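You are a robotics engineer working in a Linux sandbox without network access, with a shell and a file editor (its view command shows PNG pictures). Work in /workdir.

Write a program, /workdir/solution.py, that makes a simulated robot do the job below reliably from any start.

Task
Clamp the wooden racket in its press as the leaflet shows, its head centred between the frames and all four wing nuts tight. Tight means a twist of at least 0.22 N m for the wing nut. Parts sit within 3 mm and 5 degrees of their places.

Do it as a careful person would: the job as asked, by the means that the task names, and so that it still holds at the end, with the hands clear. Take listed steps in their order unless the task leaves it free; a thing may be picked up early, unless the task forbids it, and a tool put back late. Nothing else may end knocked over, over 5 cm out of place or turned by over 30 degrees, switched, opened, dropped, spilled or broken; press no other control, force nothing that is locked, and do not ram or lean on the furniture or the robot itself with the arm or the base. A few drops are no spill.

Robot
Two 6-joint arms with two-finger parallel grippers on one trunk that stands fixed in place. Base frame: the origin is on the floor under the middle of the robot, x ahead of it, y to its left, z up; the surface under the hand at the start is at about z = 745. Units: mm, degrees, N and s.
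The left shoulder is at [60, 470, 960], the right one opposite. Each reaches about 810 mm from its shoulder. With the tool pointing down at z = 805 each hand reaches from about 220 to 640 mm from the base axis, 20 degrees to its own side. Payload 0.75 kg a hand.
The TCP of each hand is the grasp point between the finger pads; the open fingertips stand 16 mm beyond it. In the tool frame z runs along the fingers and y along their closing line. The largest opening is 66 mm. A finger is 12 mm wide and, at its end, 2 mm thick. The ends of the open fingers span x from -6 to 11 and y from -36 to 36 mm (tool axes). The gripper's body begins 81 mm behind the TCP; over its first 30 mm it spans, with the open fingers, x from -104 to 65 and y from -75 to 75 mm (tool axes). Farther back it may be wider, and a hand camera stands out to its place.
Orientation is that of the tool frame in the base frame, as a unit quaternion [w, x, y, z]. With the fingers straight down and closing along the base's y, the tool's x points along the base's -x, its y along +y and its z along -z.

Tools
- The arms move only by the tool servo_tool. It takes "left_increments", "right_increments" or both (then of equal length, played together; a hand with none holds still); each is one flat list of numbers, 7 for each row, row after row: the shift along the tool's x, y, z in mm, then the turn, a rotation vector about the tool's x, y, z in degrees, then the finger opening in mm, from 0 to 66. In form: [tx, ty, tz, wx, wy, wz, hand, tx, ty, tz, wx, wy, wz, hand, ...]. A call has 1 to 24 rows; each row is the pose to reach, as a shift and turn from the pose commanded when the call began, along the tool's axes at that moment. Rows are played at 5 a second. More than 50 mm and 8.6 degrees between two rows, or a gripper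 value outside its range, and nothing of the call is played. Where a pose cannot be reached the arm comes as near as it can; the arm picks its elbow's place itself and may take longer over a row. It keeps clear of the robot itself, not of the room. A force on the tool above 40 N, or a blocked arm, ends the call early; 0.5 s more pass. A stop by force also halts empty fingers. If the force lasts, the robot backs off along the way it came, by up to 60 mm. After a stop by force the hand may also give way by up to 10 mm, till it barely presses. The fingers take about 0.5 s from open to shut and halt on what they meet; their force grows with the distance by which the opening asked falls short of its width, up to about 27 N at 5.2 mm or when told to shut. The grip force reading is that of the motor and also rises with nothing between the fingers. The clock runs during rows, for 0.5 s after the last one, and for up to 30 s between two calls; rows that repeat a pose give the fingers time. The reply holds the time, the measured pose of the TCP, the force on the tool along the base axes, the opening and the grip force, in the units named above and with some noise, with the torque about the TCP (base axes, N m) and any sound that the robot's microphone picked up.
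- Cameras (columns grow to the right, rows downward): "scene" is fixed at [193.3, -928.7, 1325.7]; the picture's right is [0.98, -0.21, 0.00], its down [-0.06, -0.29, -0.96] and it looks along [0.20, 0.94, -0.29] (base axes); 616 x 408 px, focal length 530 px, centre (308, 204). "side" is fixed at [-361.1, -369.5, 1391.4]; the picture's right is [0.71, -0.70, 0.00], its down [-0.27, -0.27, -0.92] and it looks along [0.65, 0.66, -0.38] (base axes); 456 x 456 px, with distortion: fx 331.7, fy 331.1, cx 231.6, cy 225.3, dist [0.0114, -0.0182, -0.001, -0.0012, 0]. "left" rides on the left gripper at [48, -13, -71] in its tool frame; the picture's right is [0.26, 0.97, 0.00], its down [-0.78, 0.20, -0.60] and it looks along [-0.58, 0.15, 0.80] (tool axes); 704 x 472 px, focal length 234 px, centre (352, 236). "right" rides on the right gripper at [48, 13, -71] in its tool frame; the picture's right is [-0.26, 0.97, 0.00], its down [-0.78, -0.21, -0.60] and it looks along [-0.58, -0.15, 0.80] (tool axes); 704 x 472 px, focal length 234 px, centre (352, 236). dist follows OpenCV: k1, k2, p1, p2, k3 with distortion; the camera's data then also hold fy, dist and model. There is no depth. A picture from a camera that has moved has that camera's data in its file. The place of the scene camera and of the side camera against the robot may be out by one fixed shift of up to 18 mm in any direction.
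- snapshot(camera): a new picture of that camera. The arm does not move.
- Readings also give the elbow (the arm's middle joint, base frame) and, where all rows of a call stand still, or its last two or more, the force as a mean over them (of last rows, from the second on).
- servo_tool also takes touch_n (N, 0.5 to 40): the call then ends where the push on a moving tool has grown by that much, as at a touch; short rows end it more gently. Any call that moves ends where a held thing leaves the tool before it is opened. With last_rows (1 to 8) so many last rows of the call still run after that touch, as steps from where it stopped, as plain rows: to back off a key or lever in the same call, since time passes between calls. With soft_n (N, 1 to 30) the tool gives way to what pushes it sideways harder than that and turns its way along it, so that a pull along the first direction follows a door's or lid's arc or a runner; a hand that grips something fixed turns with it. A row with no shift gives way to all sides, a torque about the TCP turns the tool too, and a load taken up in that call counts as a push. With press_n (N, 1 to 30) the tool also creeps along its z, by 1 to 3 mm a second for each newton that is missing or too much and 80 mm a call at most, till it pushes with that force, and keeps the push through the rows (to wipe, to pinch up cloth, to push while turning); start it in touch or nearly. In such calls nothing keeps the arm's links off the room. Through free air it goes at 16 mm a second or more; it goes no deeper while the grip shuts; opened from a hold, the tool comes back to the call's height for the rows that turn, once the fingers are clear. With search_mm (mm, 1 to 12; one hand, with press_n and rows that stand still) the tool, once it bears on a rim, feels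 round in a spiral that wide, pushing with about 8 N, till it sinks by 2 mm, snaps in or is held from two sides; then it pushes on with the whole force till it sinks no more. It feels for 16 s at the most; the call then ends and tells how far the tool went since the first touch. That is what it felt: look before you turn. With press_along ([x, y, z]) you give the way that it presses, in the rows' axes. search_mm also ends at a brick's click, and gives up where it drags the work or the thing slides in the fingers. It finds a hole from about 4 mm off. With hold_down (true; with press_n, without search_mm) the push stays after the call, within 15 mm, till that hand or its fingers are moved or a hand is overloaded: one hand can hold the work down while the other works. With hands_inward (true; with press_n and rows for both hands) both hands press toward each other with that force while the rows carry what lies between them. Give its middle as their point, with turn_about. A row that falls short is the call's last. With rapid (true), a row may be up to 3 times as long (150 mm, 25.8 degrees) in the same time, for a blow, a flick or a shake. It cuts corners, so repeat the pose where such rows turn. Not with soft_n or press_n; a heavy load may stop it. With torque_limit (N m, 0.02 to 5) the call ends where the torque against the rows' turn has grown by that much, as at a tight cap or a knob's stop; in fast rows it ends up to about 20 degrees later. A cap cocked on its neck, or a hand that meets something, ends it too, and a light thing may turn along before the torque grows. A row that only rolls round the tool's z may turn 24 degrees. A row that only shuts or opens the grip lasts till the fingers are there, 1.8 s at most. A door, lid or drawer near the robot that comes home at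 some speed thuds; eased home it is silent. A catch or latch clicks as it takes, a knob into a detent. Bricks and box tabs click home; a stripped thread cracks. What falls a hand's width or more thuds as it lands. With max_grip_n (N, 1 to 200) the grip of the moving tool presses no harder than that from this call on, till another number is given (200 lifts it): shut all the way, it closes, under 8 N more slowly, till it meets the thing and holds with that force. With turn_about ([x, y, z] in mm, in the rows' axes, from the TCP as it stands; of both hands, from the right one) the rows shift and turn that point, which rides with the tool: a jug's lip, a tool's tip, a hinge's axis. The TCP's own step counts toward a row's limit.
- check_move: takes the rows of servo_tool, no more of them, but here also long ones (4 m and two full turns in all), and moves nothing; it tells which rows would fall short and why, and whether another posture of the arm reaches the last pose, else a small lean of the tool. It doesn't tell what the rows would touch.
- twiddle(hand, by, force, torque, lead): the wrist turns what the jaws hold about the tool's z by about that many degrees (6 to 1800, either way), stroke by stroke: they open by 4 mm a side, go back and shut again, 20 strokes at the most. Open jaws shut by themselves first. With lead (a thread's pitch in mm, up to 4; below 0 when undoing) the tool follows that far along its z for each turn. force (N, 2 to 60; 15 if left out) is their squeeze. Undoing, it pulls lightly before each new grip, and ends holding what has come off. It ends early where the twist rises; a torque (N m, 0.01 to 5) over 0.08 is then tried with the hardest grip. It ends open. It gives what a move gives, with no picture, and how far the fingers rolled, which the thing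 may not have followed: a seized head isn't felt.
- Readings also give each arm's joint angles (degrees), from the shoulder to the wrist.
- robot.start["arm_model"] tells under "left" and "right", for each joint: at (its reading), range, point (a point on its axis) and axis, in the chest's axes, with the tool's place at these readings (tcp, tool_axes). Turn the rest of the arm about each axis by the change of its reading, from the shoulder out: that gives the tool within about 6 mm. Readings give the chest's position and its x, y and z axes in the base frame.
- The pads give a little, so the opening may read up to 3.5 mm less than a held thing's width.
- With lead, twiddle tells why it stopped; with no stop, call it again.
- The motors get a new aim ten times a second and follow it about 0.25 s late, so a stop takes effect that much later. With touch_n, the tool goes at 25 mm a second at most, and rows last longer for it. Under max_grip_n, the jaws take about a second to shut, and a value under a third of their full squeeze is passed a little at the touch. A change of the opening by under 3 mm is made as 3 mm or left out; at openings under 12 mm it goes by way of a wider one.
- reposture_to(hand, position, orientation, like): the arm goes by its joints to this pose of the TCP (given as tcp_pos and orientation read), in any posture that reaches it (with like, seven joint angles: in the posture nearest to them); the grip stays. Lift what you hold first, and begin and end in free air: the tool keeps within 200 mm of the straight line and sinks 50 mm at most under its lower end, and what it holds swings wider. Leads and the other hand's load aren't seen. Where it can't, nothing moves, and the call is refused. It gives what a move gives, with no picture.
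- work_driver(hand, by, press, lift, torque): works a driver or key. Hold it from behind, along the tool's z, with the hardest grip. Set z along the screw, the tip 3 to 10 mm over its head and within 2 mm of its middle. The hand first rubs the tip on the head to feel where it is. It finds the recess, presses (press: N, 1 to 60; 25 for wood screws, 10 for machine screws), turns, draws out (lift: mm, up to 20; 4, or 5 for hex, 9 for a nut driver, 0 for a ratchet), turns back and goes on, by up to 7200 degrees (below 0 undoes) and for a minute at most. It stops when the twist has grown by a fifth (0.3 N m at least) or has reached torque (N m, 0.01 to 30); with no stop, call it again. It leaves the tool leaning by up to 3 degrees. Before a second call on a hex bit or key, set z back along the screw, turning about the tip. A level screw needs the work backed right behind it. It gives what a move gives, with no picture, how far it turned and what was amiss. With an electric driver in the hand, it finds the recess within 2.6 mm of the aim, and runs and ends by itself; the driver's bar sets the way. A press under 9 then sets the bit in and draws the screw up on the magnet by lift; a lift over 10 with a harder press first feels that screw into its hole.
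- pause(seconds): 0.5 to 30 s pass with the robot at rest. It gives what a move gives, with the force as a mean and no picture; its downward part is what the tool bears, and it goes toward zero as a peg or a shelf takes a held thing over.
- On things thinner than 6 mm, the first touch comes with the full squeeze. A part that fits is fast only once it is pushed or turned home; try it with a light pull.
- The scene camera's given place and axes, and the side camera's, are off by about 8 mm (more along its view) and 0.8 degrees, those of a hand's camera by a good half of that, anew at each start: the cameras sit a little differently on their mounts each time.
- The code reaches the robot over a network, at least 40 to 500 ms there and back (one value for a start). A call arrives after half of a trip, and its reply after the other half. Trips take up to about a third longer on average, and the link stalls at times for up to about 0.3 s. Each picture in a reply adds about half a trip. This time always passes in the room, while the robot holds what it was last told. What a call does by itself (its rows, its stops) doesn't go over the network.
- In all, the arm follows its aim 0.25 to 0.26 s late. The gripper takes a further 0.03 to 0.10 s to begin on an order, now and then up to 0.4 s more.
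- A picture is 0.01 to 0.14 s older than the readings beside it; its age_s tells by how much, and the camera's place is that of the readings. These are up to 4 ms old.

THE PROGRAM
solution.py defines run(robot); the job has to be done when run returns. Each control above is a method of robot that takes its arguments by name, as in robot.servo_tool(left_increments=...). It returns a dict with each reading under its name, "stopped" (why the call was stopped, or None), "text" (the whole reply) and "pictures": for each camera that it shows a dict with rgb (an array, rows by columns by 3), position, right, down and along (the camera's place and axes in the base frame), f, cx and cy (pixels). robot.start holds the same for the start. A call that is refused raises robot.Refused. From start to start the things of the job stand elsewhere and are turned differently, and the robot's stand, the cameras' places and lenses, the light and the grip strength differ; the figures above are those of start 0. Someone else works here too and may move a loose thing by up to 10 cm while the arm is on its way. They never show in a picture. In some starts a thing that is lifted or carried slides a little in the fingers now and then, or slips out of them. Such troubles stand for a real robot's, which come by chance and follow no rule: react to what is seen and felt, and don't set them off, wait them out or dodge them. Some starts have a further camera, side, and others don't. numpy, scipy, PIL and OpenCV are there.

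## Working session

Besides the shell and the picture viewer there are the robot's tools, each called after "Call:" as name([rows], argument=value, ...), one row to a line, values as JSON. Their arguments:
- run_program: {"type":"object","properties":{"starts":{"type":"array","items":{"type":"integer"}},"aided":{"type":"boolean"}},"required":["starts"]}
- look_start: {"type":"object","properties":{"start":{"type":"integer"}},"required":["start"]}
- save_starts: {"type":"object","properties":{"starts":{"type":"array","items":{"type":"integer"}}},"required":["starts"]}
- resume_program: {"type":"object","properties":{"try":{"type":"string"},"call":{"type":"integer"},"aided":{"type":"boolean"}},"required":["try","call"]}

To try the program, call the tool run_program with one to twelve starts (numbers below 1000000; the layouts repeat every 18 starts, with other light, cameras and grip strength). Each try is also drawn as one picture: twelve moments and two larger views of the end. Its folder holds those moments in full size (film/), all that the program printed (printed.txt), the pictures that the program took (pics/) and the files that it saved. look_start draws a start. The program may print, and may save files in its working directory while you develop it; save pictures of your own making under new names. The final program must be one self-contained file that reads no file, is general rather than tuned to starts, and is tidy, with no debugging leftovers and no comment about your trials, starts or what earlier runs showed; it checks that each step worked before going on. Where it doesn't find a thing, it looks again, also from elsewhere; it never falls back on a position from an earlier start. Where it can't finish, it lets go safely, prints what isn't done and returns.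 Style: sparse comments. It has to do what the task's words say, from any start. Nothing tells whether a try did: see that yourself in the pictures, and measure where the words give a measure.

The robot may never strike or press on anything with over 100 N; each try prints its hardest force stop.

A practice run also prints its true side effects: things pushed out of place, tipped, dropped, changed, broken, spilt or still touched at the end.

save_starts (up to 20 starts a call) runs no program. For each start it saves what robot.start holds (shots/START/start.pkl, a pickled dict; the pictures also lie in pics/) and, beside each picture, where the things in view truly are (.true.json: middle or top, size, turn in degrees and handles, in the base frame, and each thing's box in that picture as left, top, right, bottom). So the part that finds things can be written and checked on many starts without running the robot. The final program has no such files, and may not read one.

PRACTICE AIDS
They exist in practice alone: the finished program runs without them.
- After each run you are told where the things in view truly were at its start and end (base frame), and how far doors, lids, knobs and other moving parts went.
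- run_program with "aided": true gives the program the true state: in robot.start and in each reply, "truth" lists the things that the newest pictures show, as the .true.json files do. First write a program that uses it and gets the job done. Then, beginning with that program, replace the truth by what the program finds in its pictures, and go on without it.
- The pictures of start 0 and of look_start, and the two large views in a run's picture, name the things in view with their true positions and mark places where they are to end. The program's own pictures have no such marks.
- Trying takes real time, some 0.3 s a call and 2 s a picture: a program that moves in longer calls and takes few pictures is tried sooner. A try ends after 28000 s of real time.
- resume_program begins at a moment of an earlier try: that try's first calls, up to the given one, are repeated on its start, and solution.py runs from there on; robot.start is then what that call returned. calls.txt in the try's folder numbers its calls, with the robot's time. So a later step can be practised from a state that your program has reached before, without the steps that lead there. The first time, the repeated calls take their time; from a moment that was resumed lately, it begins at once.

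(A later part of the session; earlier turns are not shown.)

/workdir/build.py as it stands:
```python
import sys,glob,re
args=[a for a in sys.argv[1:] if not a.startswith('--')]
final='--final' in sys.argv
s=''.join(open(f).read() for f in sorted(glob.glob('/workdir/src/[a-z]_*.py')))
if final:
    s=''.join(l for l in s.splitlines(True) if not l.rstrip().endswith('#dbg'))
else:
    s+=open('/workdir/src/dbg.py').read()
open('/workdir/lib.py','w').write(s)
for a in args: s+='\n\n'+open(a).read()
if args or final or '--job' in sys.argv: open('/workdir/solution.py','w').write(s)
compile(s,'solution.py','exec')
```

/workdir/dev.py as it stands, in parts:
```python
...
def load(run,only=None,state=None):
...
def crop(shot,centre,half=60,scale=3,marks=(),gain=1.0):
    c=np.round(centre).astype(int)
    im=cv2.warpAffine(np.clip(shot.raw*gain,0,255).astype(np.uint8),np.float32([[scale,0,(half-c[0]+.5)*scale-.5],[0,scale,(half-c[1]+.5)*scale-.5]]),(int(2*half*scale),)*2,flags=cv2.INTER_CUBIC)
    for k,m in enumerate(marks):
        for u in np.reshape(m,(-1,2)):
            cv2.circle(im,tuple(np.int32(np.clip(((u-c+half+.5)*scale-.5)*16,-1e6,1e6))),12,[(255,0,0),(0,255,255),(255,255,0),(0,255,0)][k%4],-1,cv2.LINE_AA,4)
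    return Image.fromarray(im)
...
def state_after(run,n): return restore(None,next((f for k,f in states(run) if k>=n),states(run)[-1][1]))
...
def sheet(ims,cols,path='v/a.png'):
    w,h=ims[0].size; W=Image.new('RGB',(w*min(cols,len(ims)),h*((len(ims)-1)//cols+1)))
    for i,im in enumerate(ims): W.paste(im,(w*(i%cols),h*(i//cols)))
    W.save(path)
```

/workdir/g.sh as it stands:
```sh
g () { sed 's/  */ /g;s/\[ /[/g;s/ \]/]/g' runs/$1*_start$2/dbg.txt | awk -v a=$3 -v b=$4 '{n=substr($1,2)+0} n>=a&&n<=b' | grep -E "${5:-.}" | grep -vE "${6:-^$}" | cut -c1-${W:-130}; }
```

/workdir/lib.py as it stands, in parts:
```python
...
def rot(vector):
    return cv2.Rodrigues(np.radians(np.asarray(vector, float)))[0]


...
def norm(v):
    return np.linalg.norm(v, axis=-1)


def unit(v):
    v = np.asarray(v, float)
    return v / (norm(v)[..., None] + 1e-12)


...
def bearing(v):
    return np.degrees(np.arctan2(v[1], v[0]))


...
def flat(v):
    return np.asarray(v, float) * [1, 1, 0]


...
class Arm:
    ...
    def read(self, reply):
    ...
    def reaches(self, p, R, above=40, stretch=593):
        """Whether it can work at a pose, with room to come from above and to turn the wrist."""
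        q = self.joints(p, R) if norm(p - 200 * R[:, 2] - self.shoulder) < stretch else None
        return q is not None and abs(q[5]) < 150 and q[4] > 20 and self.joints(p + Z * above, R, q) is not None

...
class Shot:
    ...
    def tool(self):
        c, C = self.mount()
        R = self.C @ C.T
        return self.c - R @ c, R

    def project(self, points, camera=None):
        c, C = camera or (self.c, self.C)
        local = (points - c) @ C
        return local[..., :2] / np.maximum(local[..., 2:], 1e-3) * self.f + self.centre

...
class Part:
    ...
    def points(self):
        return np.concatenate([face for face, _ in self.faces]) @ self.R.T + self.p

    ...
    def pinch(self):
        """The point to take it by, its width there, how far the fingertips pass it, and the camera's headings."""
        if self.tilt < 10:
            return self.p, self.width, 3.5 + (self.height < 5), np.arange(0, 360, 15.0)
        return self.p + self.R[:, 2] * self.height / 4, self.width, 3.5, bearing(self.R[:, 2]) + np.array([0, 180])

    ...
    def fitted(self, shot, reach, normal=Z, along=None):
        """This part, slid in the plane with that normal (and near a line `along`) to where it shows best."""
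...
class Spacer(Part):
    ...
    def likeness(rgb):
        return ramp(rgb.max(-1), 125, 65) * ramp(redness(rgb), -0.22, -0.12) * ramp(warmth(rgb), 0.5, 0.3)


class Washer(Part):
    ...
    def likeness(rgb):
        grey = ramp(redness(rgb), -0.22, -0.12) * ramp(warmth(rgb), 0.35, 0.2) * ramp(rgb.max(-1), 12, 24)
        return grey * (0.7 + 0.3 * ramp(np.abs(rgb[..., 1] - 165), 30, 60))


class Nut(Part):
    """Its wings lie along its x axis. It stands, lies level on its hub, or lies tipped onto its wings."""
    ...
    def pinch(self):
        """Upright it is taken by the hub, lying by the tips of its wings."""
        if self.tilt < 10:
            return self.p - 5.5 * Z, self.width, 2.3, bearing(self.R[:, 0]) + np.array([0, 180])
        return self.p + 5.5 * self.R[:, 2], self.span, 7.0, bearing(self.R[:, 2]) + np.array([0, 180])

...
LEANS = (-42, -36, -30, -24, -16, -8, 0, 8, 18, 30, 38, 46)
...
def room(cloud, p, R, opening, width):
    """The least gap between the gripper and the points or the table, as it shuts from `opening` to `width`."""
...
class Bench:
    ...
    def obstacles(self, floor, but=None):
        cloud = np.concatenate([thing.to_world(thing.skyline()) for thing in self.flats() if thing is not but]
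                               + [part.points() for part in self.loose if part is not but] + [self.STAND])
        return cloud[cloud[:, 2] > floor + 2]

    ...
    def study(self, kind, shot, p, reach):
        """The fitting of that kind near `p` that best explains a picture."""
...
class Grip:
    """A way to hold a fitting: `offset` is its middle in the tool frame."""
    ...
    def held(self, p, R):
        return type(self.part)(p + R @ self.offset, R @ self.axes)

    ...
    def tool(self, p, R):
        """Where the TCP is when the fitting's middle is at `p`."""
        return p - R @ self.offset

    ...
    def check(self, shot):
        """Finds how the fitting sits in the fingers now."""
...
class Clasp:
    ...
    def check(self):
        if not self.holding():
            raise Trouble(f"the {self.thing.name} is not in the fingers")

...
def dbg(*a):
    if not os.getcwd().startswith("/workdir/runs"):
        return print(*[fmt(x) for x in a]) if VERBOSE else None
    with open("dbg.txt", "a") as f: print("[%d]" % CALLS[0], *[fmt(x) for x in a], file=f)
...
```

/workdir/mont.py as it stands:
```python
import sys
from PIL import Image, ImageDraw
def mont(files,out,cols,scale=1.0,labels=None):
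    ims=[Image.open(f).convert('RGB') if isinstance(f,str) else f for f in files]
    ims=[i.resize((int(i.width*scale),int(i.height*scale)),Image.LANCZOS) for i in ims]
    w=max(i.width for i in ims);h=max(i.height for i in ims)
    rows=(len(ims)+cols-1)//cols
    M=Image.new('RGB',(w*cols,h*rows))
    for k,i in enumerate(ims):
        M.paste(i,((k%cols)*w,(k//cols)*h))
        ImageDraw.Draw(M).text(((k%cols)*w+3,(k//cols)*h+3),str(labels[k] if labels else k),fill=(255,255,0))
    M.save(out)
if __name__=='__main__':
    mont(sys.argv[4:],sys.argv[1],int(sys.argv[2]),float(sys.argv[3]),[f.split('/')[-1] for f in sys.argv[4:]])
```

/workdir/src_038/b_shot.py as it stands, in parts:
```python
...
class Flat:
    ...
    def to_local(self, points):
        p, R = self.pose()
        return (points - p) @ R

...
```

```bash
cd /workdir && cat > an27.py <<'E'
from dev import *
import lib,sys
num=lambda s:[float(x) for x in re.findall(r'-?\d+\.?\d*(?:e-?\d+)?',s)]
A=[]
for f in sorted(glob.glob('runs/036*/dbg.txt')+glob.glob('runs/038*/dbg.txt')):
    for l in open(f):
        if 'first stroke' in l: A.append(num(l)[1:])
A=np.array(A); print(len(A)); print(np.sort(norm(A[:,1:3]))[-8:], np.percentile(A[:,3],[0,5,50,95,100]))
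lib.VERBOSE=False
out=[]
def rec(*a):
    if a[0]=='held': out.append(a)
lib.dbg=rec
for f in sorted(glob.glob('runs/038*/dbg.txt')):
    run=f.split('/')[1]; T=open(f).read()
    pairs=[];last=None
    for m in re.finditer(r'\[(\d+)\] (held|onto) wing nut (.*)',T):
        if m[2]=='held': last=int(m[1])
        else: pairs.append((last,int(m[1]),num(m[3])[-1]))
    job,shots=load(run,only={n for p in pairs for n in p[:2]})
    for a,b,sunk in pairs:
        if sunk>-3.6: continue
        g=Grip(job.left,Nut(np.array([300,0,755.])),745,0,0); g.holding=lambda:True
        try:
            g.check(shots[a]); g.check(shots[a]); o=g.offset.copy(); g.check(shots[b]); r='ok'
        except Trouble as t: r=t
        sc=out[-1][3]
        if r!='ok' or sc[0]<0.35 or sc[0]-sc[3:].max()<0.12: print(run,b,sunk,r,out[-2][3][0].round(2),sc,g.offset-o)
    print(run,len(pairs))
E
python3 build.py --job >/dev/null; cat lib.py | head -5; python3 an27.py
```

```text
"""Clamps a racket in its press: spacers, racket, top frame, washers, wing nuts."""
import copy
from contextlib import suppress
from itertools import product

82
[2.84 2.85 2.99 3.38 3.48 3.48 4.92 5.54] [-10.84  -8.77  -7.16  -5.74  -4.77]
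038_start19 9
038_start21 7
038_start24 8
038_start25 9
038_start26 4
038_start28 5
038_start29 5
038_start32 4
038_start33 4
038_start37 4
038_start39 981 -4.44 ok 0.37 [0.35 0.32 0.41 0.32 0.26 0.27] [-1.03  0.   -0.7 ]
038_start39 2
038_start46 5
```

```bash
cd /workdir && cat > an28.py <<'E'
from dev import *
import lib
run='038_start39'
job,shots=load(run,only=[881,887,893,971,975,977,981])
ims=[];ims2=[]
for n in sorted(shots):
    s=shots[n]
    g=Grip(job.left,Nut(np.array([300,0,755.])),745,0,0)
    p,R=s.tool(); e=g.held(p,R)
    c=s.project(e.p)
    ims.append(crop(s,c,48,2.6,marks=[s.project(e.points())]))
    L=Nut.likeness(s.rgb+4); raw=s.raw; s.raw=np.dstack([L*255]*3); ims2.append(crop(s,c,48,2.6)); s.raw=raw
sheet(ims+ims2,7)
E
python3 an28.py
```

```text
(no output)
```

View /workdir/v/a.png

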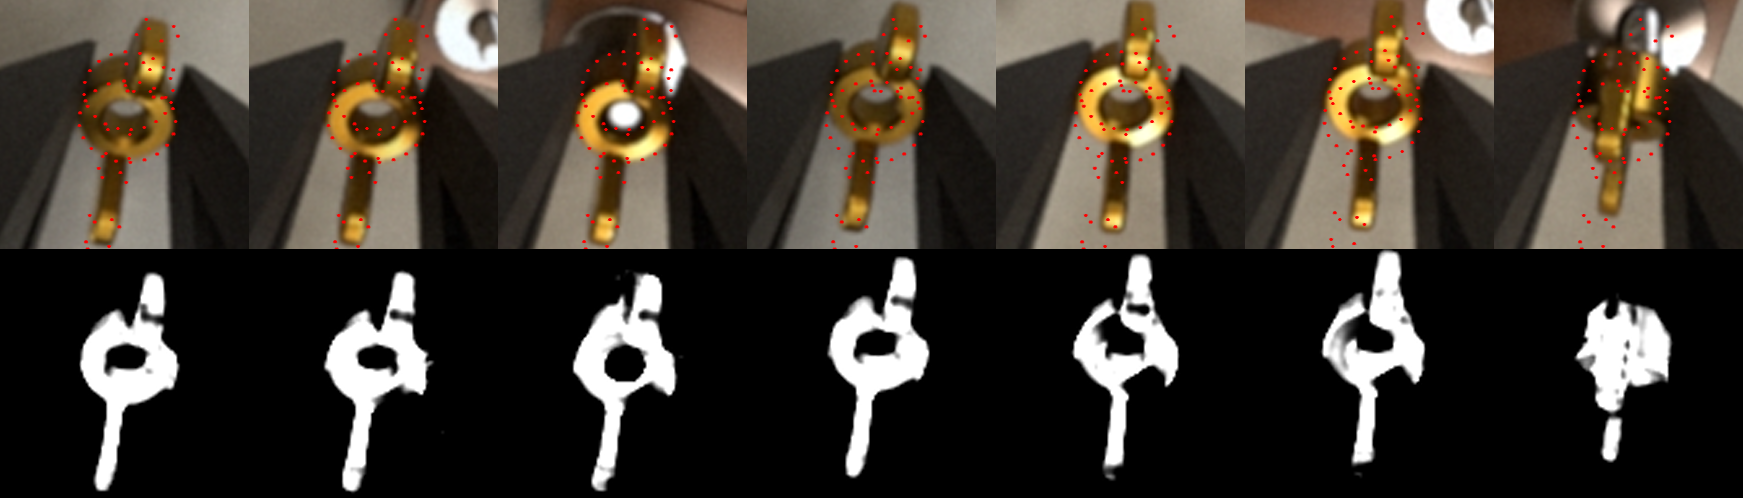

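```bash
cd /workdir && cat > an27.py <<'E'
from dev import *
import lib,sys
lib.VERBOSE=False
def fits(g,shot,piv,spins):
    p,R=shot.tool(); out=[]
    for pivot,spin in [(a,0) for a in piv]+[(0,b) for b in spins]:
        e=g.held(p,R); e.R=rot(R[:,1]*pivot)@e.R@rot(Z*spin)
        seen=e.fitted(shot,6,unit(e.p-shot.c),R[:,0]); out.append((seen.score,pivot,spin,seen))
    return out
piv=(0,-20,20,-40,40,-60,60);spins=(-18,-12,-6,6,12,18)
for f in sorted(glob.glob('runs/038*/dbg.txt')):
    run=f.split('/')[1]; T=open(f).read()
    pairs=[];last=None
    for m in re.finditer(r'\[(\d+)\] (held|onto) wing nut (.*)',T):
        if m[2]=='held': last=int(m[1])
        else: pairs.append((last,int(m[1]),float(re.findall(r'-?\d+\.?\d*',m[3])[-1])))
    job,shots=load(run,only={n for p in pairs for n in p[:2]})
    line=[]
    for a,b,sunk in pairs:
        if sunk>-3.6: continue
        g=Grip(job.left,Nut(np.array([300,0,755.])),745,0,0)
        for _ in range(2):
            best=max(fits(g,shots[a],(0,),spins),key=lambda f:f[0]); p,R=shots[a].tool()
            g.offset=(best[3].p-p)@R*[1,0,1]; g.axes=R.T@best[3].R
        F=fits(g,shots[b],piv,spins); bb=max(F,key=lambda f:f[0])
        line.append('%.2f/%.0f>%.2f,%d,%d'%(best[0],bearing(g.axes[:,0]),bb[0],bb[1],bb[2]))
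        if b==981: print(np.array([f[0] for f in F]))
    print(run,*line)
E
python3 an27.py
```

```text
038_start19 0.52/-180>0.48,0,0 0.61/-180>0.61,0,0 0.75/180>0.71,0,0 0.71/-174>0.74,0,0
038_start21 0.67/-180>0.68,0,0 0.72/-180>0.70,0,-6 0.69/-174>0.66,0,0 0.71/-180>0.67,0,0
038_start24 0.71/-180>0.68,0,0 0.79/180>0.78,0,0 0.70/-168>0.70,0,0 0.69/180>0.66,0,0
038_start25 0.73/-180>0.74,0,0 0.73/-180>0.75,0,0 0.68/-180>0.67,0,0 0.71/-180>0.72,0,0
038_start26 0.78/-180>0.70,0,0 0.75/-180>0.72,0,0 0.74/180>0.69,0,0 0.73/180>0.68,0,0
038_start28 0.64/-168>0.66,0,6 0.72/-180>0.76,0,0 0.73/180>0.68,0,0 0.75/180>0.73,0,0
038_start29 0.67/180>0.62,0,0 0.71/-174>0.64,0,6 0.70/-180>0.70,0,0 0.73/-180>0.68,0,0
038_start32 0.68/-180>0.68,0,0 0.75/180>0.76,0,0 0.75/180>0.70,0,0 0.74/-180>0.71,0,0
038_start33 0.71/180>0.70,0,0 0.78/180>0.73,0,-12 0.74/-180>0.70,0,0 0.74/-180>0.73,0,0
038_start37 0.70/-180>0.68,0,0 0.76/-180>0.76,0,0 0.74/-180>0.69,0,0 0.68/-180>0.70,0,0
[0.45 0.4  0.52 0.32 0.44 0.26 0.4  0.26 0.31 0.35 0.35 0.28 0.26]
038_start39 0.64/-180>0.62,0,0 0.59/174>0.52,20,0
038_start46 0.64/-180>0.63,0,0 0.73/180>0.73,0,0 0.69/-180>0.69,0,0 0.72/180>0.74,0,0
```

```bash
cd /workdir && cat ed.py; sed -n 95,330p src/b_shot.py
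```

```text
def sub(path,old,new,count=1):
    s=open(path).read()
    assert old in s,(path,old[:60])
    open(path,'w').write(s.replace(old,new,count))
def between(path,a,b,new):
    s=open(path).read(); i=s.index(a); j=s.index(b,i)
    open(path,'w').write(s[:i]+new+s[j:])
A,B,P,D,E,F,J=['/workdir/src/'+n+'.py' for n in ('a_core','b_shot','c_parts','d_survey','e_bench','f_hand','j_job')]
        good = shown & plausible[each, best] & (b > 5) & (b >= np.maximum(a, c))
        return found, across, good, shown


def ramp(value, low, high):
    return np.clip((value - low) / (high - low), 0, 1)


def redness(rgb):
    return np.log(rgb[..., 0] / rgb[..., 1])


def warmth(rgb):
    return np.log(rgb[..., 0] / rgb[..., 2])


def wood_edge(profile, inside, outside):
    return profile[..., 2], (warmth(inside) > warmth(outside) + 0.15) & (redness(inside) > 0.1)


def felt_edge(profile, inside, outside):
    return profile[..., 0], (redness(inside) < -0.15) & (warmth(outside) > 0.1)


def rim_edge(profile, inside, outside):
    return profile[..., 2] - 1.15 * profile[..., 1], (np.abs(redness(inside) - 0.23) < 0.2) & (warmth(inside) > 0.25)


def dark_edge(profile, inside, outside):
    return profile[..., 0], inside.max(-1) < 0.5 * outside.max(-1)


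def segment(a, b, normal, count):
    a, b = np.array(a, float), np.array(b, float)
    points = a + np.linspace(0, 1, count)[:, None] * (b - a)
    return np.stack([points, np.tile(unit(b - a), (count, 1)), np.tile(normal, (count, 1))])


def box(a, b, z):
    """Points along a rectangle."""
    corners = np.array([[a, b, z], [-a, b, z], [-a, -b, z], [a, -b, z]])
    return np.concatenate([np.linspace(p, q, int(norm(p - q) / 4) + 2) for p, q in zip(corners, np.roll(corners, 1, 0))])


def finger_outline(opening, eye):
    lines = []
    for side in (1, -1):
        def on(*point):
            return (np.array(point) + [0, opening / 2, 0]) * [1, side, 1]
        lines.append(segment(on(-2.43, 0.27, 13.1), on(-14.12, 3.57, -18.9), [-1, -side / 2, 0], 24))
        lines.append(segment(on(8.92, 3.21, 13.1), on(12.15, 10.32, -2.9), [1, side / 2, 0], 16))
        if opening / 2 - eye[1] * side > 15:
            lines.append(segment(on(0.5, 0, TIP), on(6.5, 0, TIP), [0, -side, 1], 8))
    return np.concatenate(lines, 1)


def placed(outline, p, R):
    turned = outline @ R.T
    turned[0] += p
    return turned


class Flat:
    """A flat thing of known outline; `place` is its x, y and yaw, `tipped` its rise and tilt if it lies on something."""
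    turns = np.arange(-44, 45, 4.0)
    least_share = 0.5
    tipping = (20, 8, 8)

    def __init__(self):
        self.place, self.z, self.tipped = None, TABLE, np.zeros(3)
        self.home = None

    def pose(self, place=None):
        x, y, yaw, rise, *tilt = np.r_[self.place, self.tipped] if place is None else np.r_[place, 0, 0, 0][:6]
        return np.array([x, y, self.z + rise]), rot(Z * yaw) @ rot([*tilt, 0])

    def to_world(self, points):
        p, R = self.pose()
        return np.asarray(points, float) @ R.T + p

    def to_local(self, points):
        p, R = self.pose()
        return (points - p) @ R

    def match(self, shot, reach):
        """Edge points that this thing shows in a picture, and the share of those expected."""
        outline = self.outline(self.to_local(shot.c))
        found, across, good, shown = shot.edges(placed(outline, *self.pose()), reach, self.edge)
        return (outline[0][good], found[good], across[good]), good.sum() / max(shown.sum(), 1)

    def misfit(self, shot, match, place=None, camera=None):
        p, R = self.pose(place)
        points, found, across = match
        return ((shot.project(points @ R.T + p, camera) - found) * across).sum(1) + self.halo

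    def track(self, shots, reaches=(10, 5, 3), spread=(8, 8, 3)):
        """Refines the place from pictures; gives the share of its outline that they bear out, or 0."""
        known = self.place, self.tipped
        x = start = np.concatenate(known)[:len(spread)]
        for reach in reaches:
            matches = [self.match(shot, reach) for shot in shots]
            if sum(len(m[0]) for m, _ in matches) < 25:
                break

            def residuals(place):
                return np.concatenate([self.misfit(s, m, place) for s, (m, _) in zip(shots, matches)])
            x, doubt = refine(residuals, x, spread, max(0.5, reach / 5), 3, start)
            self.place, self.tipped = x[:3], np.r_[x, 0, 0, 0][3:6]
        else:
            share = np.mean(np.abs(residuals(x)) < 1.2) * np.mean([share for _, share in matches])
            dbg("track", type(self).__name__, x, x - start, share, doubt) if len(x) == 3 else 0  #dbg
            if share >= self.least_share:
                return share
        self.place, self.tipped = known
        return 0

    def settle(self, shots, other):
        """Finds it where it may have come down askew on the `other` thing; tells whether it shows."""
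        self.z, fits = TABLE, [(0, self.place, np.zeros(3))]
        for place in [self.place] + self.candidates(shots, self.place[2] + self.turns):
            for spreads in [(0, 0, 0), (0.7, 0, 0), (2.2, 0, 0), (1.2, 0, 1.5), (1.2, 0, -1.5), (1.2, 1.1, 0), (1.2, -1.1, 0)]:
                self.place, self.tipped = place, np.multiply(spreads, self.tipping)
                share = self.track(shots, (20, 12, 7, 4, 3), (25, 25, 10, *self.tipping))
                if self.tipped[0] > (6 if norm((self.place - other.place)[:2]) < 100 else -6):
                    fits.append((share, self.place, self.tipped))
        share, self.place, self.tipped = max(fits, key=lambda fit: fit[0])
        dbg("settle", self.name, self.place, self.tipped, np.sort([f[0] for f in fits])[::-1][:6])  #dbg
        return share > 0

    def confirmed(self, shot):
        return True

    def unmoved(self, shot):
        """Whether its landmark shows where it should, and not beside that."""
        shares = []
        for points in self.LANDMARK:
            uv = shot.project(self.to_world(points))
            seen = shot.sees(uv)
            shares.append((self.marked(shot.sample(shot.rgb, uv) + 4) & seen).sum() / max(seen.sum(), 1))
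        dbg("unmoved", self.name, np.array(shares))  #dbg
        return shares[0] > 0.35 > max(shares[1:])

    def candidates(self, shots, yaws):
        """Likely places, best first, from matching the thing's plan against a map of the table."""
        cell, corner = 4.0, np.array([0.0, -620.0])
        grid = np.dstack([*(np.mgrid[:260, :410] * cell + corner[:, None, None]), np.full((260, 410), self.z + 9)])
        evidence, weight = np.zeros((2, 260, 410), np.float32)
        for shot in shots:
            uv = shot.project(grid)
            seen = shot.sees(uv) * (300 / norm(grid - shot.c)) ** 6
            evidence += seen * np.where(self.coloured(shot.sample(shot.rgb, uv) + 4), 1, -1)
            weight += seen
        evidence = evidence / (weight + 1e-3)
        plan = np.dstack([*(np.mgrid[-45:46, -45:46] * cell), np.zeros((91, 91))])
        scores = []
        for yaw in yaws:
            inside = self.covers(plan @ rot(Z * yaw)).astype(np.uint8)
            around = cv2.dilate(inside, np.ones((9, 9))) - inside
            template = np.float32(inside / inside.sum() - 0.7 * around / around.sum())
            scores.append(cv2.filter2D(evidence, -1, template, borderType=cv2.BORDER_CONSTANT) / 1.7)
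        scores, found = np.array(scores), []
        while len(found) < 3 and scores.max() > 0.3:
            k, i, j = np.unravel_index(scores.argmax(), scores.shape)
            found.append(np.array([*grid[i, j, :2], yaws[k]]))
            dbg("candidate", type(self).__name__, found[-1], scores.max())  #dbg
            scores[:, norm(grid - grid[i, j]) < 170] = 0
        return found


class Board(Flat):
    name = "fittings board"
    HALF = np.array([95.0, 112.5])
    FELT = np.array([89.4, 107.0])
    TOP = 9.0
    RAIL = 17.0
    edge = staticmethod(felt_edge)
    halo = -0.1

    def outline(self, eye):
        a, b = self.FELT
        sides = [segment([s * a, 4 - b, self.TOP], [s * a, b - 4, self.TOP], X * s, 50) for s in (1, -1)]
        ends = [segment([4 - a, s * b, self.TOP], [a - 4, s * b, self.TOP], Y * s, 42) for s in (1, -1)]
        return np.concatenate(sides + ends, 1)

    def covers(self, points):
        return (np.abs(points[..., :2]) < self.FELT).all(-1)

    def level(self, point):
        x, y = np.abs(point[:2])
        return self.RAIL if x < 5.5 and y < 101 else self.TOP if x < self.HALF[0] and y < self.HALF[1] else None

    def skyline(self):
        return np.concatenate([box(x, self.HALF[1], self.TOP) for x in (95, 70, 45, 20)]
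                              + [box(*self.HALF, 4), box(5, 100, self.RAIL), box(2, 100, self.RAIL)])

    @staticmethod
    def coloured(rgb):
        return (redness(rgb) < -0.2) & (rgb[..., 1] > 1.08 * rgb[..., 2])


class Frame(Flat):
    """The studded frame. Its y axis points to the wide end."""
    name = "studded frame"
    STUDS = np.array([[98.0, 118, 0], [-98, 118, 0], [77, -118, 0], [-77, -118, 0]])
    THICK = 10.0
    STUD_TOP = 46.0
    covered = False
    edge = staticmethod(wood_edge)
    halo = -0.1

    @staticmethod
    def middle(y):
        return 87.5 + y * 21 / 236

    def sides(self):
        mid = self.middle
        yield [-110, 133], [110, 133], Y
        yield [-89, -133], [89, -133], -Y
        yield [-78, 103], [78, 103], -Y
        yield [-60, -103], [60, -103], Y
        for s in (1, -1):
            yield [s * 113, 106], [s * 113, 130], X * s
            yield [s * 92, -106], [s * 92, -130], X * s
            for out in (1, -1):
                yield [s * (mid(-99) + 15.06 * out), -99], [s * (mid(99) + 15.06 * out), 99], unit([s, -0.089, 0]) * out

    def outline(self, eye):
        sides = [((eye[:2] - a) @ normal[:2] / eye[2], a, b, normal) for a, b, normal in self.sides()]
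        if self.covered:
            sides = sorted((side for side in sides if side[3][:2] @ side[1] > 0), key=lambda side: -side[0])
            sides = sides[:1] + [side for side in sides[1:] if side[0] > 0.2]
        lines = []
        for facing, a, b, normal in sides:
            z = 0.75 if facing > 0 else self.THICK - 0.75
            lines.append(segment([*a, z], [*b, z], normal, int(norm(np.subtract(a, b)) / 4) + 2))
        return np.concatenate(lines, 1)
```

```bash
cd /workdir && sed -n 330,440p src/b_shot.py; cat > an29.py <<'E'
from dev import *
import lib
job=state_after('038_start39',1268)
b=job.bench
print([(p.name,p.p.round(),p.tilt) for p in b.loose])
part=[p for p in b.loose if p.p[1]>400][0]
print(bearing(part.R[:,2]), b.frame.place, b.top.place,b.frame.to_local(part.p))
floor=745
cloud=b.obstacles(floor,part); cloud=cloud[norm(flat(cloud-part.p))<260]
near=cloud[norm(flat(cloud-part.p))<60]; below=np.concatenate([near-Z*h for h in range(4,50,4)]); c2=np.concatenate([cloud,below[below[:,2]>floor+2]])
for yaw in part.pinch()[3]:
    for lean in LEANS:
        g=Grip(job.left,part,floor,yaw,lean)
        print('%.0f'%yaw,lean,*['%.1f'%room(c,g.p,g.R,o,g.width) for c in (cloud,c2) for o in (56,45)],job.left.reaches(g.p,g.R),end=' | ')
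    print()
E
python3 an29.py
```

```text
        return np.concatenate(lines, 1)

    def covers(self, points):
        x, y = np.abs(points[..., 0]), points[..., 1]
        return (np.abs(y) < 133) & (x < self.middle(y) + 15) & ((np.abs(y) > 103) | (x > self.middle(y) - 15))

    def level(self, point):
        return self.THICK if self.covers(point) else None

    def rails(self):
        return np.concatenate([np.linspace([*a, self.THICK], [*b, self.THICK], 40) for a, b, _ in self.sides()])

    def skyline(self):
        return np.concatenate([self.rails()] + [self.STUDS + Z * z for z in range(16, 47, 5)])

    @staticmethod
    def coloured(rgb):
        return (redness(rgb) > 0.17) & (warmth(rgb) > 0.25)

    def barred(self, shot):
        """Whether wood runs across the frame's opening."""
        grid = np.dstack([*np.meshgrid(np.linspace(-45, 45, 10), np.linspace(-36, 36, 25)), np.full((25, 10), 20.0)])
        uv = shot.project(self.to_world(grid))
        seen = shot.sees(uv)
        wood = self.coloured(shot.sample(shot.rgb, uv) + 4) & seen
        return (wood.sum(1) / np.maximum(seen.sum(1), 4)).max() > 0.7

    def confirmed(self, shot):
        return self.barred(shot) == self.covered


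class TopFrame(Frame):
    name = "top frame"
    BAR = np.array([98.0, 12.5, 28.0])
    turns = np.arange(-180, 180, 4.0)
    LANDMARK = [np.linspace([a, -28, 10], [b, -28, 10], 10) for a, b in ((74, 96), (38, 56), (106, 124))]
    marked = staticmethod(Frame.coloured)

    def level(self, point):
        return self.BAR[2] if (np.abs(point[:2]) < self.BAR[:2]).all() else super().level(point)

    def skyline(self):
        return np.concatenate([self.rails(), box(*self.BAR), box(*self.BAR - 9 * Z)])

    def confirmed(self, shot):
        return self.barred(shot)

    def hides(self, points, eye):
        points, eye = self.to_local(points), self.to_local(eye)
        rays = (eye - points) / (eye - points)[:, 2:]
        return np.any([self.covers(points + rays * (z - points[:, 2:]) + margin)
                       for z in (0, self.THICK) for margin in circle(1.5, 0, 6)], 0)


class Racket(Flat):
    """Its origin is the middle of the head's underside, its y axis points away from the handle."""
    name = "racket"
    TUBE = np.array([3.83, 5.35])
    edge = staticmethod(rim_edge)
    halo = 0.0
    least_share = 0.36
    tipping = (20, 0.4, 8)
    cover = None
    LANDMARK = [np.linspace([-9, y, 11], [9, y, 11], 12) for y in (-365, -325, -410)]

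    @staticmethod
    def radius(a):
        """From the head's middle to the middle of its rim, at an angle from the tip."""
        oval = 1 / np.hypot(np.sin(a) / 96.87, np.cos(a) / 124.84)
        return (oval + np.sin(2 * a) ** 2 * (3.33 + 2.42 * np.cos(a) + 1.75 * np.cos(2 * a))
                + 0.53 * np.sin(a) ** 2 * np.cos(a))

    def rim(self, a):
        return np.c_[self.radius(a) * np.sin(a), self.radius(a) * np.cos(a), np.full(len(a), self.TUBE[1])]

    def pose(self, place=None):
        """Outside the frame, it is tipped by its thick handle, which rests on the table."""
        p, R = super().pose(place)
        return (p + 0.9 * Z, R @ rot(X * ((p[2] - TABLE) / 9.3 - 0.72))) if self.z == TABLE else (p, R)

    def outline(self, eye):
        a = np.radians(np.arange(-154, 154.1, 0.7) if self.cover else np.arange(-146, 147, 2.5))
        rim = self.rim(a)
        tangents = unit(self.rim(a + 0.01) - self.rim(a - 0.01))
        lines = []
        for side in (1, -1):
            normals = side * unit(np.cross(tangents, rim - eye))
            stretched = normals * self.TUBE[[0, 0, 1]]
            lines.append(np.stack([rim + unit(stretched) * self.TUBE[[0, 0, 1]], tangents, normals]))
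        lines = np.concatenate(lines, 1)
        return lines[:, ~self.cover.hides(self.to_world(lines[0]), self.to_world(eye))] if self.cover else lines

    def match(self, shot, reach):
        """Seen from beyond its tip, the red cone before the handle adds to the rim."""
        rim, share = super().match(shot, reach)
        if abs(self.to_local(shot.c)[0]) > 60 or self.z == TABLE:
            return rim, share
        grid = np.dstack([*np.meshgrid(np.arange(-60, 61.0), np.linspace(-360, -395, 50)), np.full((50, 121), 5.35)])
        uv = shot.project(self.to_world(grid))
        red = ramp(redness(shot.sample(shot.rgb, uv) + 4), 0.4, 0.6) * shot.sees(uv)
        width = red.sum(1, keepdims=True)
        cone = grid[:, 60], (uv * red[..., None]).sum(1) / (width + 1e-6), unit(uv[:, -1] - uv[:, 0])
        return [np.concatenate([a, b[np.abs(width[:, 0] - 24) < 20]]) for a, b in zip(rim, cone)], share

    def covers(self, points):
        return np.abs(norm(points[..., :2]) - self.radius(np.arctan2(points[..., 0], points[..., 1]))) < 4.5

    def level(self, point):
        return 6.0 if norm(point[:2]) < self.radius(np.arctan2(point[0], point[1])) else None

    def skyline(self):
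[('wing nut', array([ 385., -306.,  764.]), np.float64(0.0)), ('wing nut', array([ 383., -250.,  764.]), np.float64(0.0)), ('wing nut', array([568., 395., 783.]), np.float64(90.0)), ('wing nut', array([368., 306., 783.]), np.float64(90.0))]Traceback (most recent call last):
  File "/workdir/an29.py", line 6, in <module>
    part=[p for p in b.loose if p.p[1]>400][0]
         ~~~~~~~~~~~~~~~~~~~~~~~~~~~~~~~~~~^^^
IndexError: list index out of range
```

```bash
cd /workdir && . ./g.sh; W=250 g 038 39 1083 1104 'scan|close' | tail -4; cat > an29.py <<'E'
from dev import *
import lib
job=state_after('038_start39',1268)
b=job.bench
b.loose=b.loose[:2]
_,shots=load('038_start39',only=[1264])
lib.VERBOSE=False
part=b.study(Nut,shots[1264],np.array([386.9,437.9,750.9]),12)
print(bearing(part.R[:,2]), b.frame.place, b.top.place,b.frame.to_local(part.p))
floor=745
cloud=b.obstacles(floor,part); cloud=cloud[norm(flat(cloud-part.p))<260]
near=cloud[norm(flat(cloud-part.p))<60]; below=np.concatenate([near-Z*h for h in range(4,50,4)]); c2=np.concatenate([cloud,below[below[:,2]>floor+2]])
for yaw in part.pinch()[3]:
    for lean in LEANS:
        g=Grip(job.left,part,floor,yaw,lean)
        print('%.0f'%yaw,lean,*['%.1f'%room(c,g.p,g.R,o,g.width) for c in (cloud,c2) for o in (56,45)],job.left.reaches(g.p,g.R),end=' | ')
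    print()
E
python3 an29.py
```

```text
[1090] scan win[385 -305 764]/0:0.53 win[383 -249 764]/0:0.50
[1098] scan win[385 -305 764]/0:0.53 win[383 -249 764]/0:0.50 win[388 438 751]/115:0.58
[1102] close wing nut [386.73 438.02 750.92] [-1.06 0.04 0.] 115.00 0.64 grip left 70.00 -20
-110.0 [459.88 280.09  -3.71] [459.26 280.63  -3.74] [-83.   152.79   5.92]
-110 -42 -11.8 -10.9 -11.8 -10.9 True | -110 -36 -7.2 -6.3 -8.9 -6.4 True | -110 -30 -6.1 -6.1 -9.7 -8.2 True | -110 -24 -8.8 -8.8 -10.7 -9.8 True | -110 -16 -10.7 -10.7 -10.7 -10.7 True | -110 -8 -12.5 -10.7 -12.5 -10.7 True | -110 0 -10.7 -9.2 -10.7 -9.2 True | -110 8 -8.1 -6.4 -8.1 -6.4 True | -110 18 -5.5 -4.7 -5.5 -4.7 True | -110 30 -0.1 1.4 -1.3 0.2 True | -110 38 1.1 2.2 -0.3 1.1 True | -110 46 2.1 3.0 0.4 1.7 False | 
70 -42 2.0 2.6 0.0 1.4 True | 70 -36 1.4 2.0 -0.2 1.2 True | 70 -30 0.9 1.4 -0.6 0.8 True | 70 -24 0.1 0.8 -1.0 -0.0 True | 70 -16 -1.3 -0.2 -1.9 -0.6 True | 70 -8 -3.7 -2.1 -3.7 -2.1 True | 70 0 -6.2 -4.6 -6.2 -4.6 True | 70 8 -7.1 -7.0 -7.1 -7.0 True | 70 18 -10.1 -8.6 -10.1 -8.6 True | 70 30 -10.7 -10.7 -10.7 -10.7 True | 70 38 -6.8 -6.8 -9.4 -8.1 True | 70 46 -10.4 -10.4 -10.4 -10.4 False | 
```

```bash
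cd /workdir && . ./g.sh; W=250 g 038 39 1137 1270 'scan' ; cat > an30.py <<'E'
import re,glob,numpy as np
S={}
for f in sorted(glob.glob('runs/036*/dbg.txt')+glob.glob('runs/038*/dbg.txt')):
    for l in open(f):
        if ' scan ' in l:
            for m in re.finditer(r'(\w+)\[\s*(-?\d+)\s+(-?\d+)\s+(\d+)\]/(\d+):([\d.]+)',l):
                S.setdefault(m[1],{})[(f.split('/')[1][:3]+'_'+f.split('/')[1][9:],int(m[2]),int(m[3]),int(m[4]),int(m[5]))]=float(m[6])
for k,d in S.items():
    print(k,len(d),np.percentile(list(d.values()),[0,2,10,50]))
    print('  ',*[f'{a}:{b}' for a,b in sorted(d.items(),key=lambda x:x[1])[:14]])
E
python3 an30.py
```

```text
[1144] scan win[385 -305 764]/0:0.52 win[383 -249 764]/0:0.50
[1152] scan win[385 -305 764]/0:0.52 win[383 -249 764]/0:0.50 win[388 439 751]/115:0.62 win[366 308 783]/90:0.29
[1198] scan win[366 308 783]/90:0.29 win[385 -306 764]/0:0.53 win[383 -249 764]/0:0.50
[1206] scan win[385 -306 764]/0:0.53 win[383 -249 764]/0:0.50 win[388 439 751]/115:0.61 win[566 396 783]/90:0.51 win[367 306 783]/90:0.29
[1252] scan win[566 396 783]/90:0.51 win[367 306 783]/90:0.29 win[385 -306 764]/0:0.52 win[383 -250 764]/0:0.51
[1260] scan win[385 -306 764]/0:0.52 win[383 -250 764]/0:0.51 win[388 439 751]/115:0.61 win[568 395 783]/90:0.50 win[368 306 783]/90:0.30
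spa 121 [0.54 0.6  0.64 0.76]
   ('038_19', 302, -154, 759, 0):0.54 ('038_39', 278, -175, 759, 0):0.57 ('038_28', 305, -171, 759, 0):0.6 ('038_37', 315, -293, 759, 0):0.6 ('036_7', 321, -6, 759, 0):0.61 ('038_19', 314, -292, 759, 0):0.61 ('038_21', 275, -170, 759, 0):0.61 ('038_46', 306, -172, 759, 0):0.61 ('038_37', 301, -138, 759, 0):0.62 ('036_5', 268, -28, 759, 0):0.63 ('038_37', 303, -154, 759, 0):0.63 ('036_7', 318, -5, 759, 0):0.64 ('038_37', 314, -293, 759, 0):0.64 ('036_3', 277, -173, 759, 0):0.65
win 254 [0.29 0.36 0.43 0.49]
   ('038_39', 366, 308, 783, 90):0.29 ('038_39', 367, 306, 783, 90):0.29 ('038_39', 368, 306, 783, 90):0.3 ('038_37', 423, -221, 761, 90):0.34 ('038_19', 418, -118, 764, 0):0.36 ('038_19', 418, -117, 764, 0):0.36 ('038_19', 418, -115, 764, 0):0.36 ('038_21', 379, -128, 764, 0):0.36 ('036_7', 440, -30, 764, 0):0.37 ('038_37', 417, -119, 764, 0):0.37 ('036_13', 403, -229, 761, 90):0.38 ('036_13', 404, -228, 760, 115):0.38 ('038_46', 425, -116, 764, 0):0.38 ('038_24', 323, 81, 764, 0):0.39
was 211 [0.46 0.52 0.56 0.65]
   ('036_3', 334, -302, 764, 0):0.46 ('036_12', 369, -11, 764, 0):0.51 ('036_12', 370, -180, 764, 0):0.51 ('036_3', 331, -195, 764, 0):0.52 ('036_3', 331, -194, 764, 0):0.52 ('038_25', 377, 22, 764, 0):0.52 ('038_37', 358, -286, 764, 0):0.52 ('036_7', 377, 22, 764, 0):0.53 ('038_32', 322, -67, 764, 0):0.53 ('036_13', 349, -52, 764, 0):0.54 ('036_3', 331, -246, 764, 0):0.54 ('036_5', 317, 24, 764, 0):0.54 ('038_21', 324, -189, 764, 0):0.54 ('038_32', 323, -67, 764, 0):0.54
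```

```bash
cd /workdir && sed -n 1,100p src/a_core.py; sed -n 1,95p src/b_shot.py; sed -n 440,507p src/b_shot.py; cat build.py
```

```text
"""Clamps a racket in its press: spacers, racket, top frame, washers, wing nuts."""
import copy
from contextlib import suppress
from itertools import product

import cv2
import numpy as np
from scipy.ndimage import gaussian_filter1d
from scipy.spatial import cKDTree
from scipy.spatial.transform import Rotation

cv2.setNumThreads(1)

X, Y, Z = np.eye(3)
DOWN = np.diag([-1.0, 1.0, -1.0])
TABLE = 745.0
TIP = 16.0
PAD_X = 3.5
WIDE = 66.0


class Trouble(Exception):
    """A step that did not work out."""


def rot(vector):
    return cv2.Rodrigues(np.radians(np.asarray(vector, float)))[0]


def vec(matrix):
    return Rotation.from_matrix(matrix).as_rotvec(degrees=True)


def norm(v):
    return np.linalg.norm(v, axis=-1)


def unit(v):
    v = np.asarray(v, float)
    return v / (norm(v)[..., None] + 1e-12)


def heading(degrees):
    return rot(Z * degrees)[:, 0]


def bearing(v):
    return np.degrees(np.arctan2(v[1], v[0]))


def wrap(degrees, period=360.0):
    return (degrees + period / 2) % period - period / 2


def flat(v):
    return np.asarray(v, float) * [1, 1, 0]


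def downward(yaw, lean=0.0):
    """Tool axes with the camera facing `yaw` and the fingers leaning that way by `lean`."""
    return rot(Z * yaw) @ rot(-Y * lean) @ DOWN


def refine(residuals, x, sigma, scale, rounds=4, centre=0.0):
    """Robust Gauss-Newton with a Gaussian prior; gives the estimate and its spread."""
    x, sigma = np.array(x, float), np.asarray(sigma, float)
    for _ in range(rounds):
        r = residuals(x)
        jac = np.stack([(residuals(x + d) - r) * 1e3 for d in np.eye(len(x)) * 1e-3], 1)
        weighted = jac / (1 + (r / scale) ** 2)[:, None]
        info = weighted.T @ jac + np.diag(sigma ** -2.0)
        x -= np.linalg.solve(info, weighted.T @ r + (x - centre) / sigma ** 2)
    return x, np.sqrt(np.diag(np.linalg.inv(info)))


class Chain:
    """Kinematics of one arm, from the model that the robot gives."""
    USED = [0, 1, 3, 4, 5, 6]

    def __init__(self, model, chest, chest_axes):
        self.home = np.array(model["at"])[self.USED]
        self.low, self.high = np.array(model["range"])[self.USED].T
        self.axes = unit(np.array(model["axis"])[self.USED] @ chest_axes)
        self.points = np.array(model["point"])[self.USED] @ chest_axes + chest
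        self.tcp = np.array(model["tcp"]) @ chest_axes + chest
        self.tool = Rotation.from_matrix((np.array(model["tool_axes"]) @ chest_axes).T).as_matrix()

    def moved(self, shift, turn):
        """The same arm with its base shifted, and turned about the shoulder."""
        other, pivot = copy.copy(self), self.points[1]
        other.points, other.tcp = ((p - pivot) @ turn.T + pivot + shift for p in (self.points, self.tcp))
        other.axes, other.tool = self.axes @ turn.T, turn @ self.tool
        return other

    def links(self, q):
        axes, points, turn, shift = [], [], np.eye(3), np.zeros(3)
        for axis, point, angle in zip(self.axes, self.points, q - self.home):
            axes.append(turn @ axis)
            points.append(turn @ point + shift)
            turn = turn @ rot(axis * angle)


class Shot:
    """A picture from a hand camera, with the camera's true pose."""

    def __init__(self, arm, picture):
        self.arm, self.opening = arm, arm.opening
        self.rgb = cv2.GaussianBlur(picture["rgb"].astype(np.float32), (0, 0), 0.7)
        self.size = np.array(self.rgb.shape[1::-1])
        self.f, self.centre = picture["f"], np.array([picture["cx"], picture["cy"]]) - 0.5
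        self.told = (np.array(picture["position"], float),
                     np.array([picture["right"], picture["down"], picture["along"]], float).T)
        if len(arm.mounts) < 12:
            arm.mounts.append(np.c_[arm.told[1].T @ (self.told[0] - arm.told[0]), arm.told[1].T @ self.told[1]])
        self.links, self.loads = arm.chain.links(arm.q)[:2], arm.chain.loads(arm.q)
        self.update()
        if arm.cast is None:
            arm.cast = self.table_colour()
        self.rgb /= arm.cast

    def update(self):
        self.c, self.C = self.camera(self.arm.errors)
        self.clear = self.beside_fingers()

    def camera(self, errors):
        c, C = self.told
        c, C = c + C @ errors[12:15], C @ rot(errors[15:18])
        for axis, point, angle in list(zip(*self.links, errors[:6] + errors[6:12] * self.loads))[::-1]:
            turn = rot(axis * angle)
            c, C = point + turn @ (c - point), turn @ C
        turn, pivot = rot(errors[21:24]), self.links[1][1]
        return pivot + turn @ (c - pivot) + errors[18:21], turn @ C

    def mount(self, errors=None):
        """The camera's pose in the tool frame."""
        errors = self.arm.errors if errors is None else errors
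        nominal = np.mean(self.arm.mounts, 0)
        return nominal[:, 0] + nominal[:, 1:] @ errors[12:15], nominal[:, 1:] @ rot(errors[15:18])

    def tool(self):
        c, C = self.mount()
        R = self.C @ C.T
        return self.c - R @ c, R

    def project(self, points, camera=None):
        c, C = camera or (self.c, self.C)
        local = (points - c) @ C
        return local[..., :2] / np.maximum(local[..., 2:], 1e-3) * self.f + self.centre

    def ground(self, pixels, z):
        rays = np.concatenate([(pixels - self.centre) / self.f, np.ones_like(pixels[..., :1])], -1) @ self.C.T
        return self.c + rays * ((z - self.c[2]) / np.minimum(rays[..., 2:], -1e-3))

    def sample(self, image, pixels):
        uv = np.clip(pixels, -9, 4000).astype(np.float32).reshape(len(pixels), -1, 2)
        return cv2.remap(image, uv, None, cv2.INTER_LINEAR).reshape(pixels.shape[:-1] + image.shape[2:])

    def sees(self, pixels):
        return self.sample(self.clear, pixels) > 0.99

    def beside_fingers(self):
        mask = np.ones(self.rgb.shape[:2], np.float32)
        for side in (1, -1):
            corners = np.array([[-21, 5.5, -38], [-1.4, 0, TIP], [8.3, 0, TIP], [8.3, 2, TIP], [13, 12, -7]])
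            uv = self.project((corners + [0, self.opening / 2, 0]) * [1, side, 1], self.mount())
            rim = uv[0] + (uv[0] - uv[1]) * 3
            outline = [rim, *uv, uv[-1] + [side * 900, -60], [uv[-1][0] + side * 900, rim[1]]]
            cv2.fillPoly(mask, [np.int32(outline)], 0)
        return cv2.erode(mask, np.ones((5, 5) if self.arm.errors.any() else (25, 25)))

    def table_colour(self):
        pixels = np.mgrid[:self.size[0]:4, :self.size[1]:4].reshape(2, -1).T.astype(float)
        at = self.ground(pixels, TABLE)
        near = (norm(flat(at - self.c)) < 400) & (at[:, 0] > 250) & self.sees(pixels)
        colours = self.sample(self.rgb, pixels[near])
        colour = np.median(colours[colours[:, 2] > np.percentile(colours[:, 2], 55)], 0)
        return colour / 175

    def edges(self, outline, reach, kind, camera=None):
        """Where the picture shows each point of an outline (points, tangents, outward normals)."""
        points, tangents, normals = outline
        uv = self.project(points, camera)
        across = unit((self.project(points + tangents, camera) - uv) @ [[0, -1], [1, 0]])
        across *= np.sign(((self.project(points + normals, camera) - uv) * across).sum(1))[:, None]
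        steps = np.arange(-reach - 4, reach + 4.1, 0.5)
        profile = self.sample(self.rgb, uv[:, None] + across[:, None] * steps[:, None])
        signal, plausible = kind(profile, profile[:, 2:-14] + 4, profile[:, 14:-2] + 4)
        slope = gaussian_filter1d(signal, 1.4, axis=1, order=1)[:, 8:-8] * 2
        each = np.arange(len(uv))
        best = np.clip((slope * plausible).argmax(1), 1, slope.shape[1] - 2)
        a, b, c = (slope[each, best + k] for k in (-1, 0, 1))
        found = uv + across * (steps[8 + best] + 0.25 * (a - c) / np.minimum(a - 2 * b + c, -1e-6))[:, None]
        shown = self.sees(found) if camera is None else True
        shown &= ((found > 5) & (found < self.size - 6)).all(1)
        good = shown & plausible[each, best] & (b > 5) & (b >= np.maximum(a, c))
    def skyline(self):
        return np.concatenate([self.rim(np.radians(np.arange(0, 360, 2))) + 5 * Z, box(3, 110, 9) - 235 * Y,
                               box(15, 90, 8) - 450 * Y, box(8, 90, 20) - 450 * Y])

    @staticmethod
    def coloured(rgb):
        return (np.abs(redness(rgb) - 0.27) < 0.16) & (warmth(rgb) > 0.4)

    @staticmethod
    def marked(rgb):
        """The red cone between shaft and handle."""
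        return redness(rgb) > 0.6


def together(things, shots, reaches=(7, 4, 3, 3)):
    """Places things that lie on one another, letting each camera be a little off; tells whether all of them show."""
    eyes, count = [shot.c for shot in shots], len(things)
    x = start = np.concatenate([thing.place for thing in things] + [np.zeros(3)] * len(shots))
    sigma = [6, 6, 2] * count + [1.5] * 3 * len(shots)

    def misfits(x):
        x = x.reshape(-1, 3)
        return [np.concatenate([thing.misfit(shot, match, place, (eye + shift, shot.C))
                                for shot, (match, _), eye, shift in zip(shots, row, eyes, x[count:])])
                for thing, row, place in zip(things, matches, x)]
    for reach in reaches:
        matches = [[thing.match(shot, reach) for shot in shots] for thing in things]
        x, doubt = refine(lambda x: np.concatenate(misfits(x)), x, sigma, max(0.5, reach / 5), 3, start)
        for thing, place in zip(things, x.reshape(-1, 3)):
            thing.place = place
        for shot, eye, shift in zip(shots, eyes, x.reshape(-1, 3)[count:]):
            shot.c = eye + shift
    shares = [(np.abs(r) < 1.2).sum() / max(len(r), 40) * np.mean([share for _, share in row])
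              for r, row in zip(misfits(x), matches)]
    dbg("together", np.array(shares), x[3 * count:], [len(r) for r in misfits(x)])  #dbg
    return min(shares) > 0.25


def calibrate(arm, views, finger_shots, reaches=(8, 4, 3)):
    """Finds the arm's errors from (shot, thing) views and its own fingers."""
    things = list(dict.fromkeys(thing for _, thing in views))
    sigma = np.r_[0.01, 1, 1, 3, 3, 4, [0.12] * 6, [4] * 3, [0.5] * 3, 0.01, 0.01, 3, 0.6, 0.6, 0.01,
                  [30, 30, 10] * len(things)]
    for reach in reaches:
        for shot in [shot for shot, _ in views] + finger_shots:
            shot.update()
        matches = [thing.match(shot, reach)[0] for shot, thing in views]
        tips = []
        for shot in finger_shots:
            outline = finger_outline(shot.opening, shot.mount()[0])
            found, across, good, _ = shot.edges(outline, reach, dark_edge, shot.mount())
            tips.append((shot, outline[0][good], found[good], across[good]))

        def misfits(x):
            places = dict(zip(things, x[24:].reshape(-1, 3)))
            return ([thing.misfit(shot, match, places[thing], shot.camera(x))
                     for (shot, thing), match in zip(views, matches)]
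                    + [((shot.project(points, shot.mount(x)) - found) * across).sum(1)
                       for shot, points, found, across in tips])
        start = np.concatenate([np.zeros(24)] + [thing.place for thing in things])
        x, _ = refine(lambda x: np.concatenate(misfits(x)), np.r_[arm.errors, start[24:]], sigma,
                      max(0.5, reach / 5), 3, start)
        arm.correct(x[:24])
        for thing, place in zip(things, x[24:].reshape(-1, 3)):
            thing.place = place
    for shot in [shot for shot, _ in views] + finger_shots:
        shot.update()
    return [int((np.abs(r) < 0.8).sum()) / max(len(r), 30) for r in misfits(x)]
import sys,glob,re
args=[a for a in sys.argv[1:] if not a.startswith('--')]
final='--final' in sys.argv
s=''.join(open(f).read() for f in sorted(glob.glob('/workdir/src/[a-z]_*.py')))
if final:
    s=''.join(l for l in s.splitlines(True) if not l.rstrip().endswith('#dbg'))
else:
    s+=open('/workdir/src/dbg.py').read()
open('/workdir/lib.py','w').write(s)
for a in args: s+='\n\n'+open(a).read()
if args or final or '--job' in sys.argv: open('/workdir/solution.py','w').write(s)
compile(s,'solution.py','exec')
```

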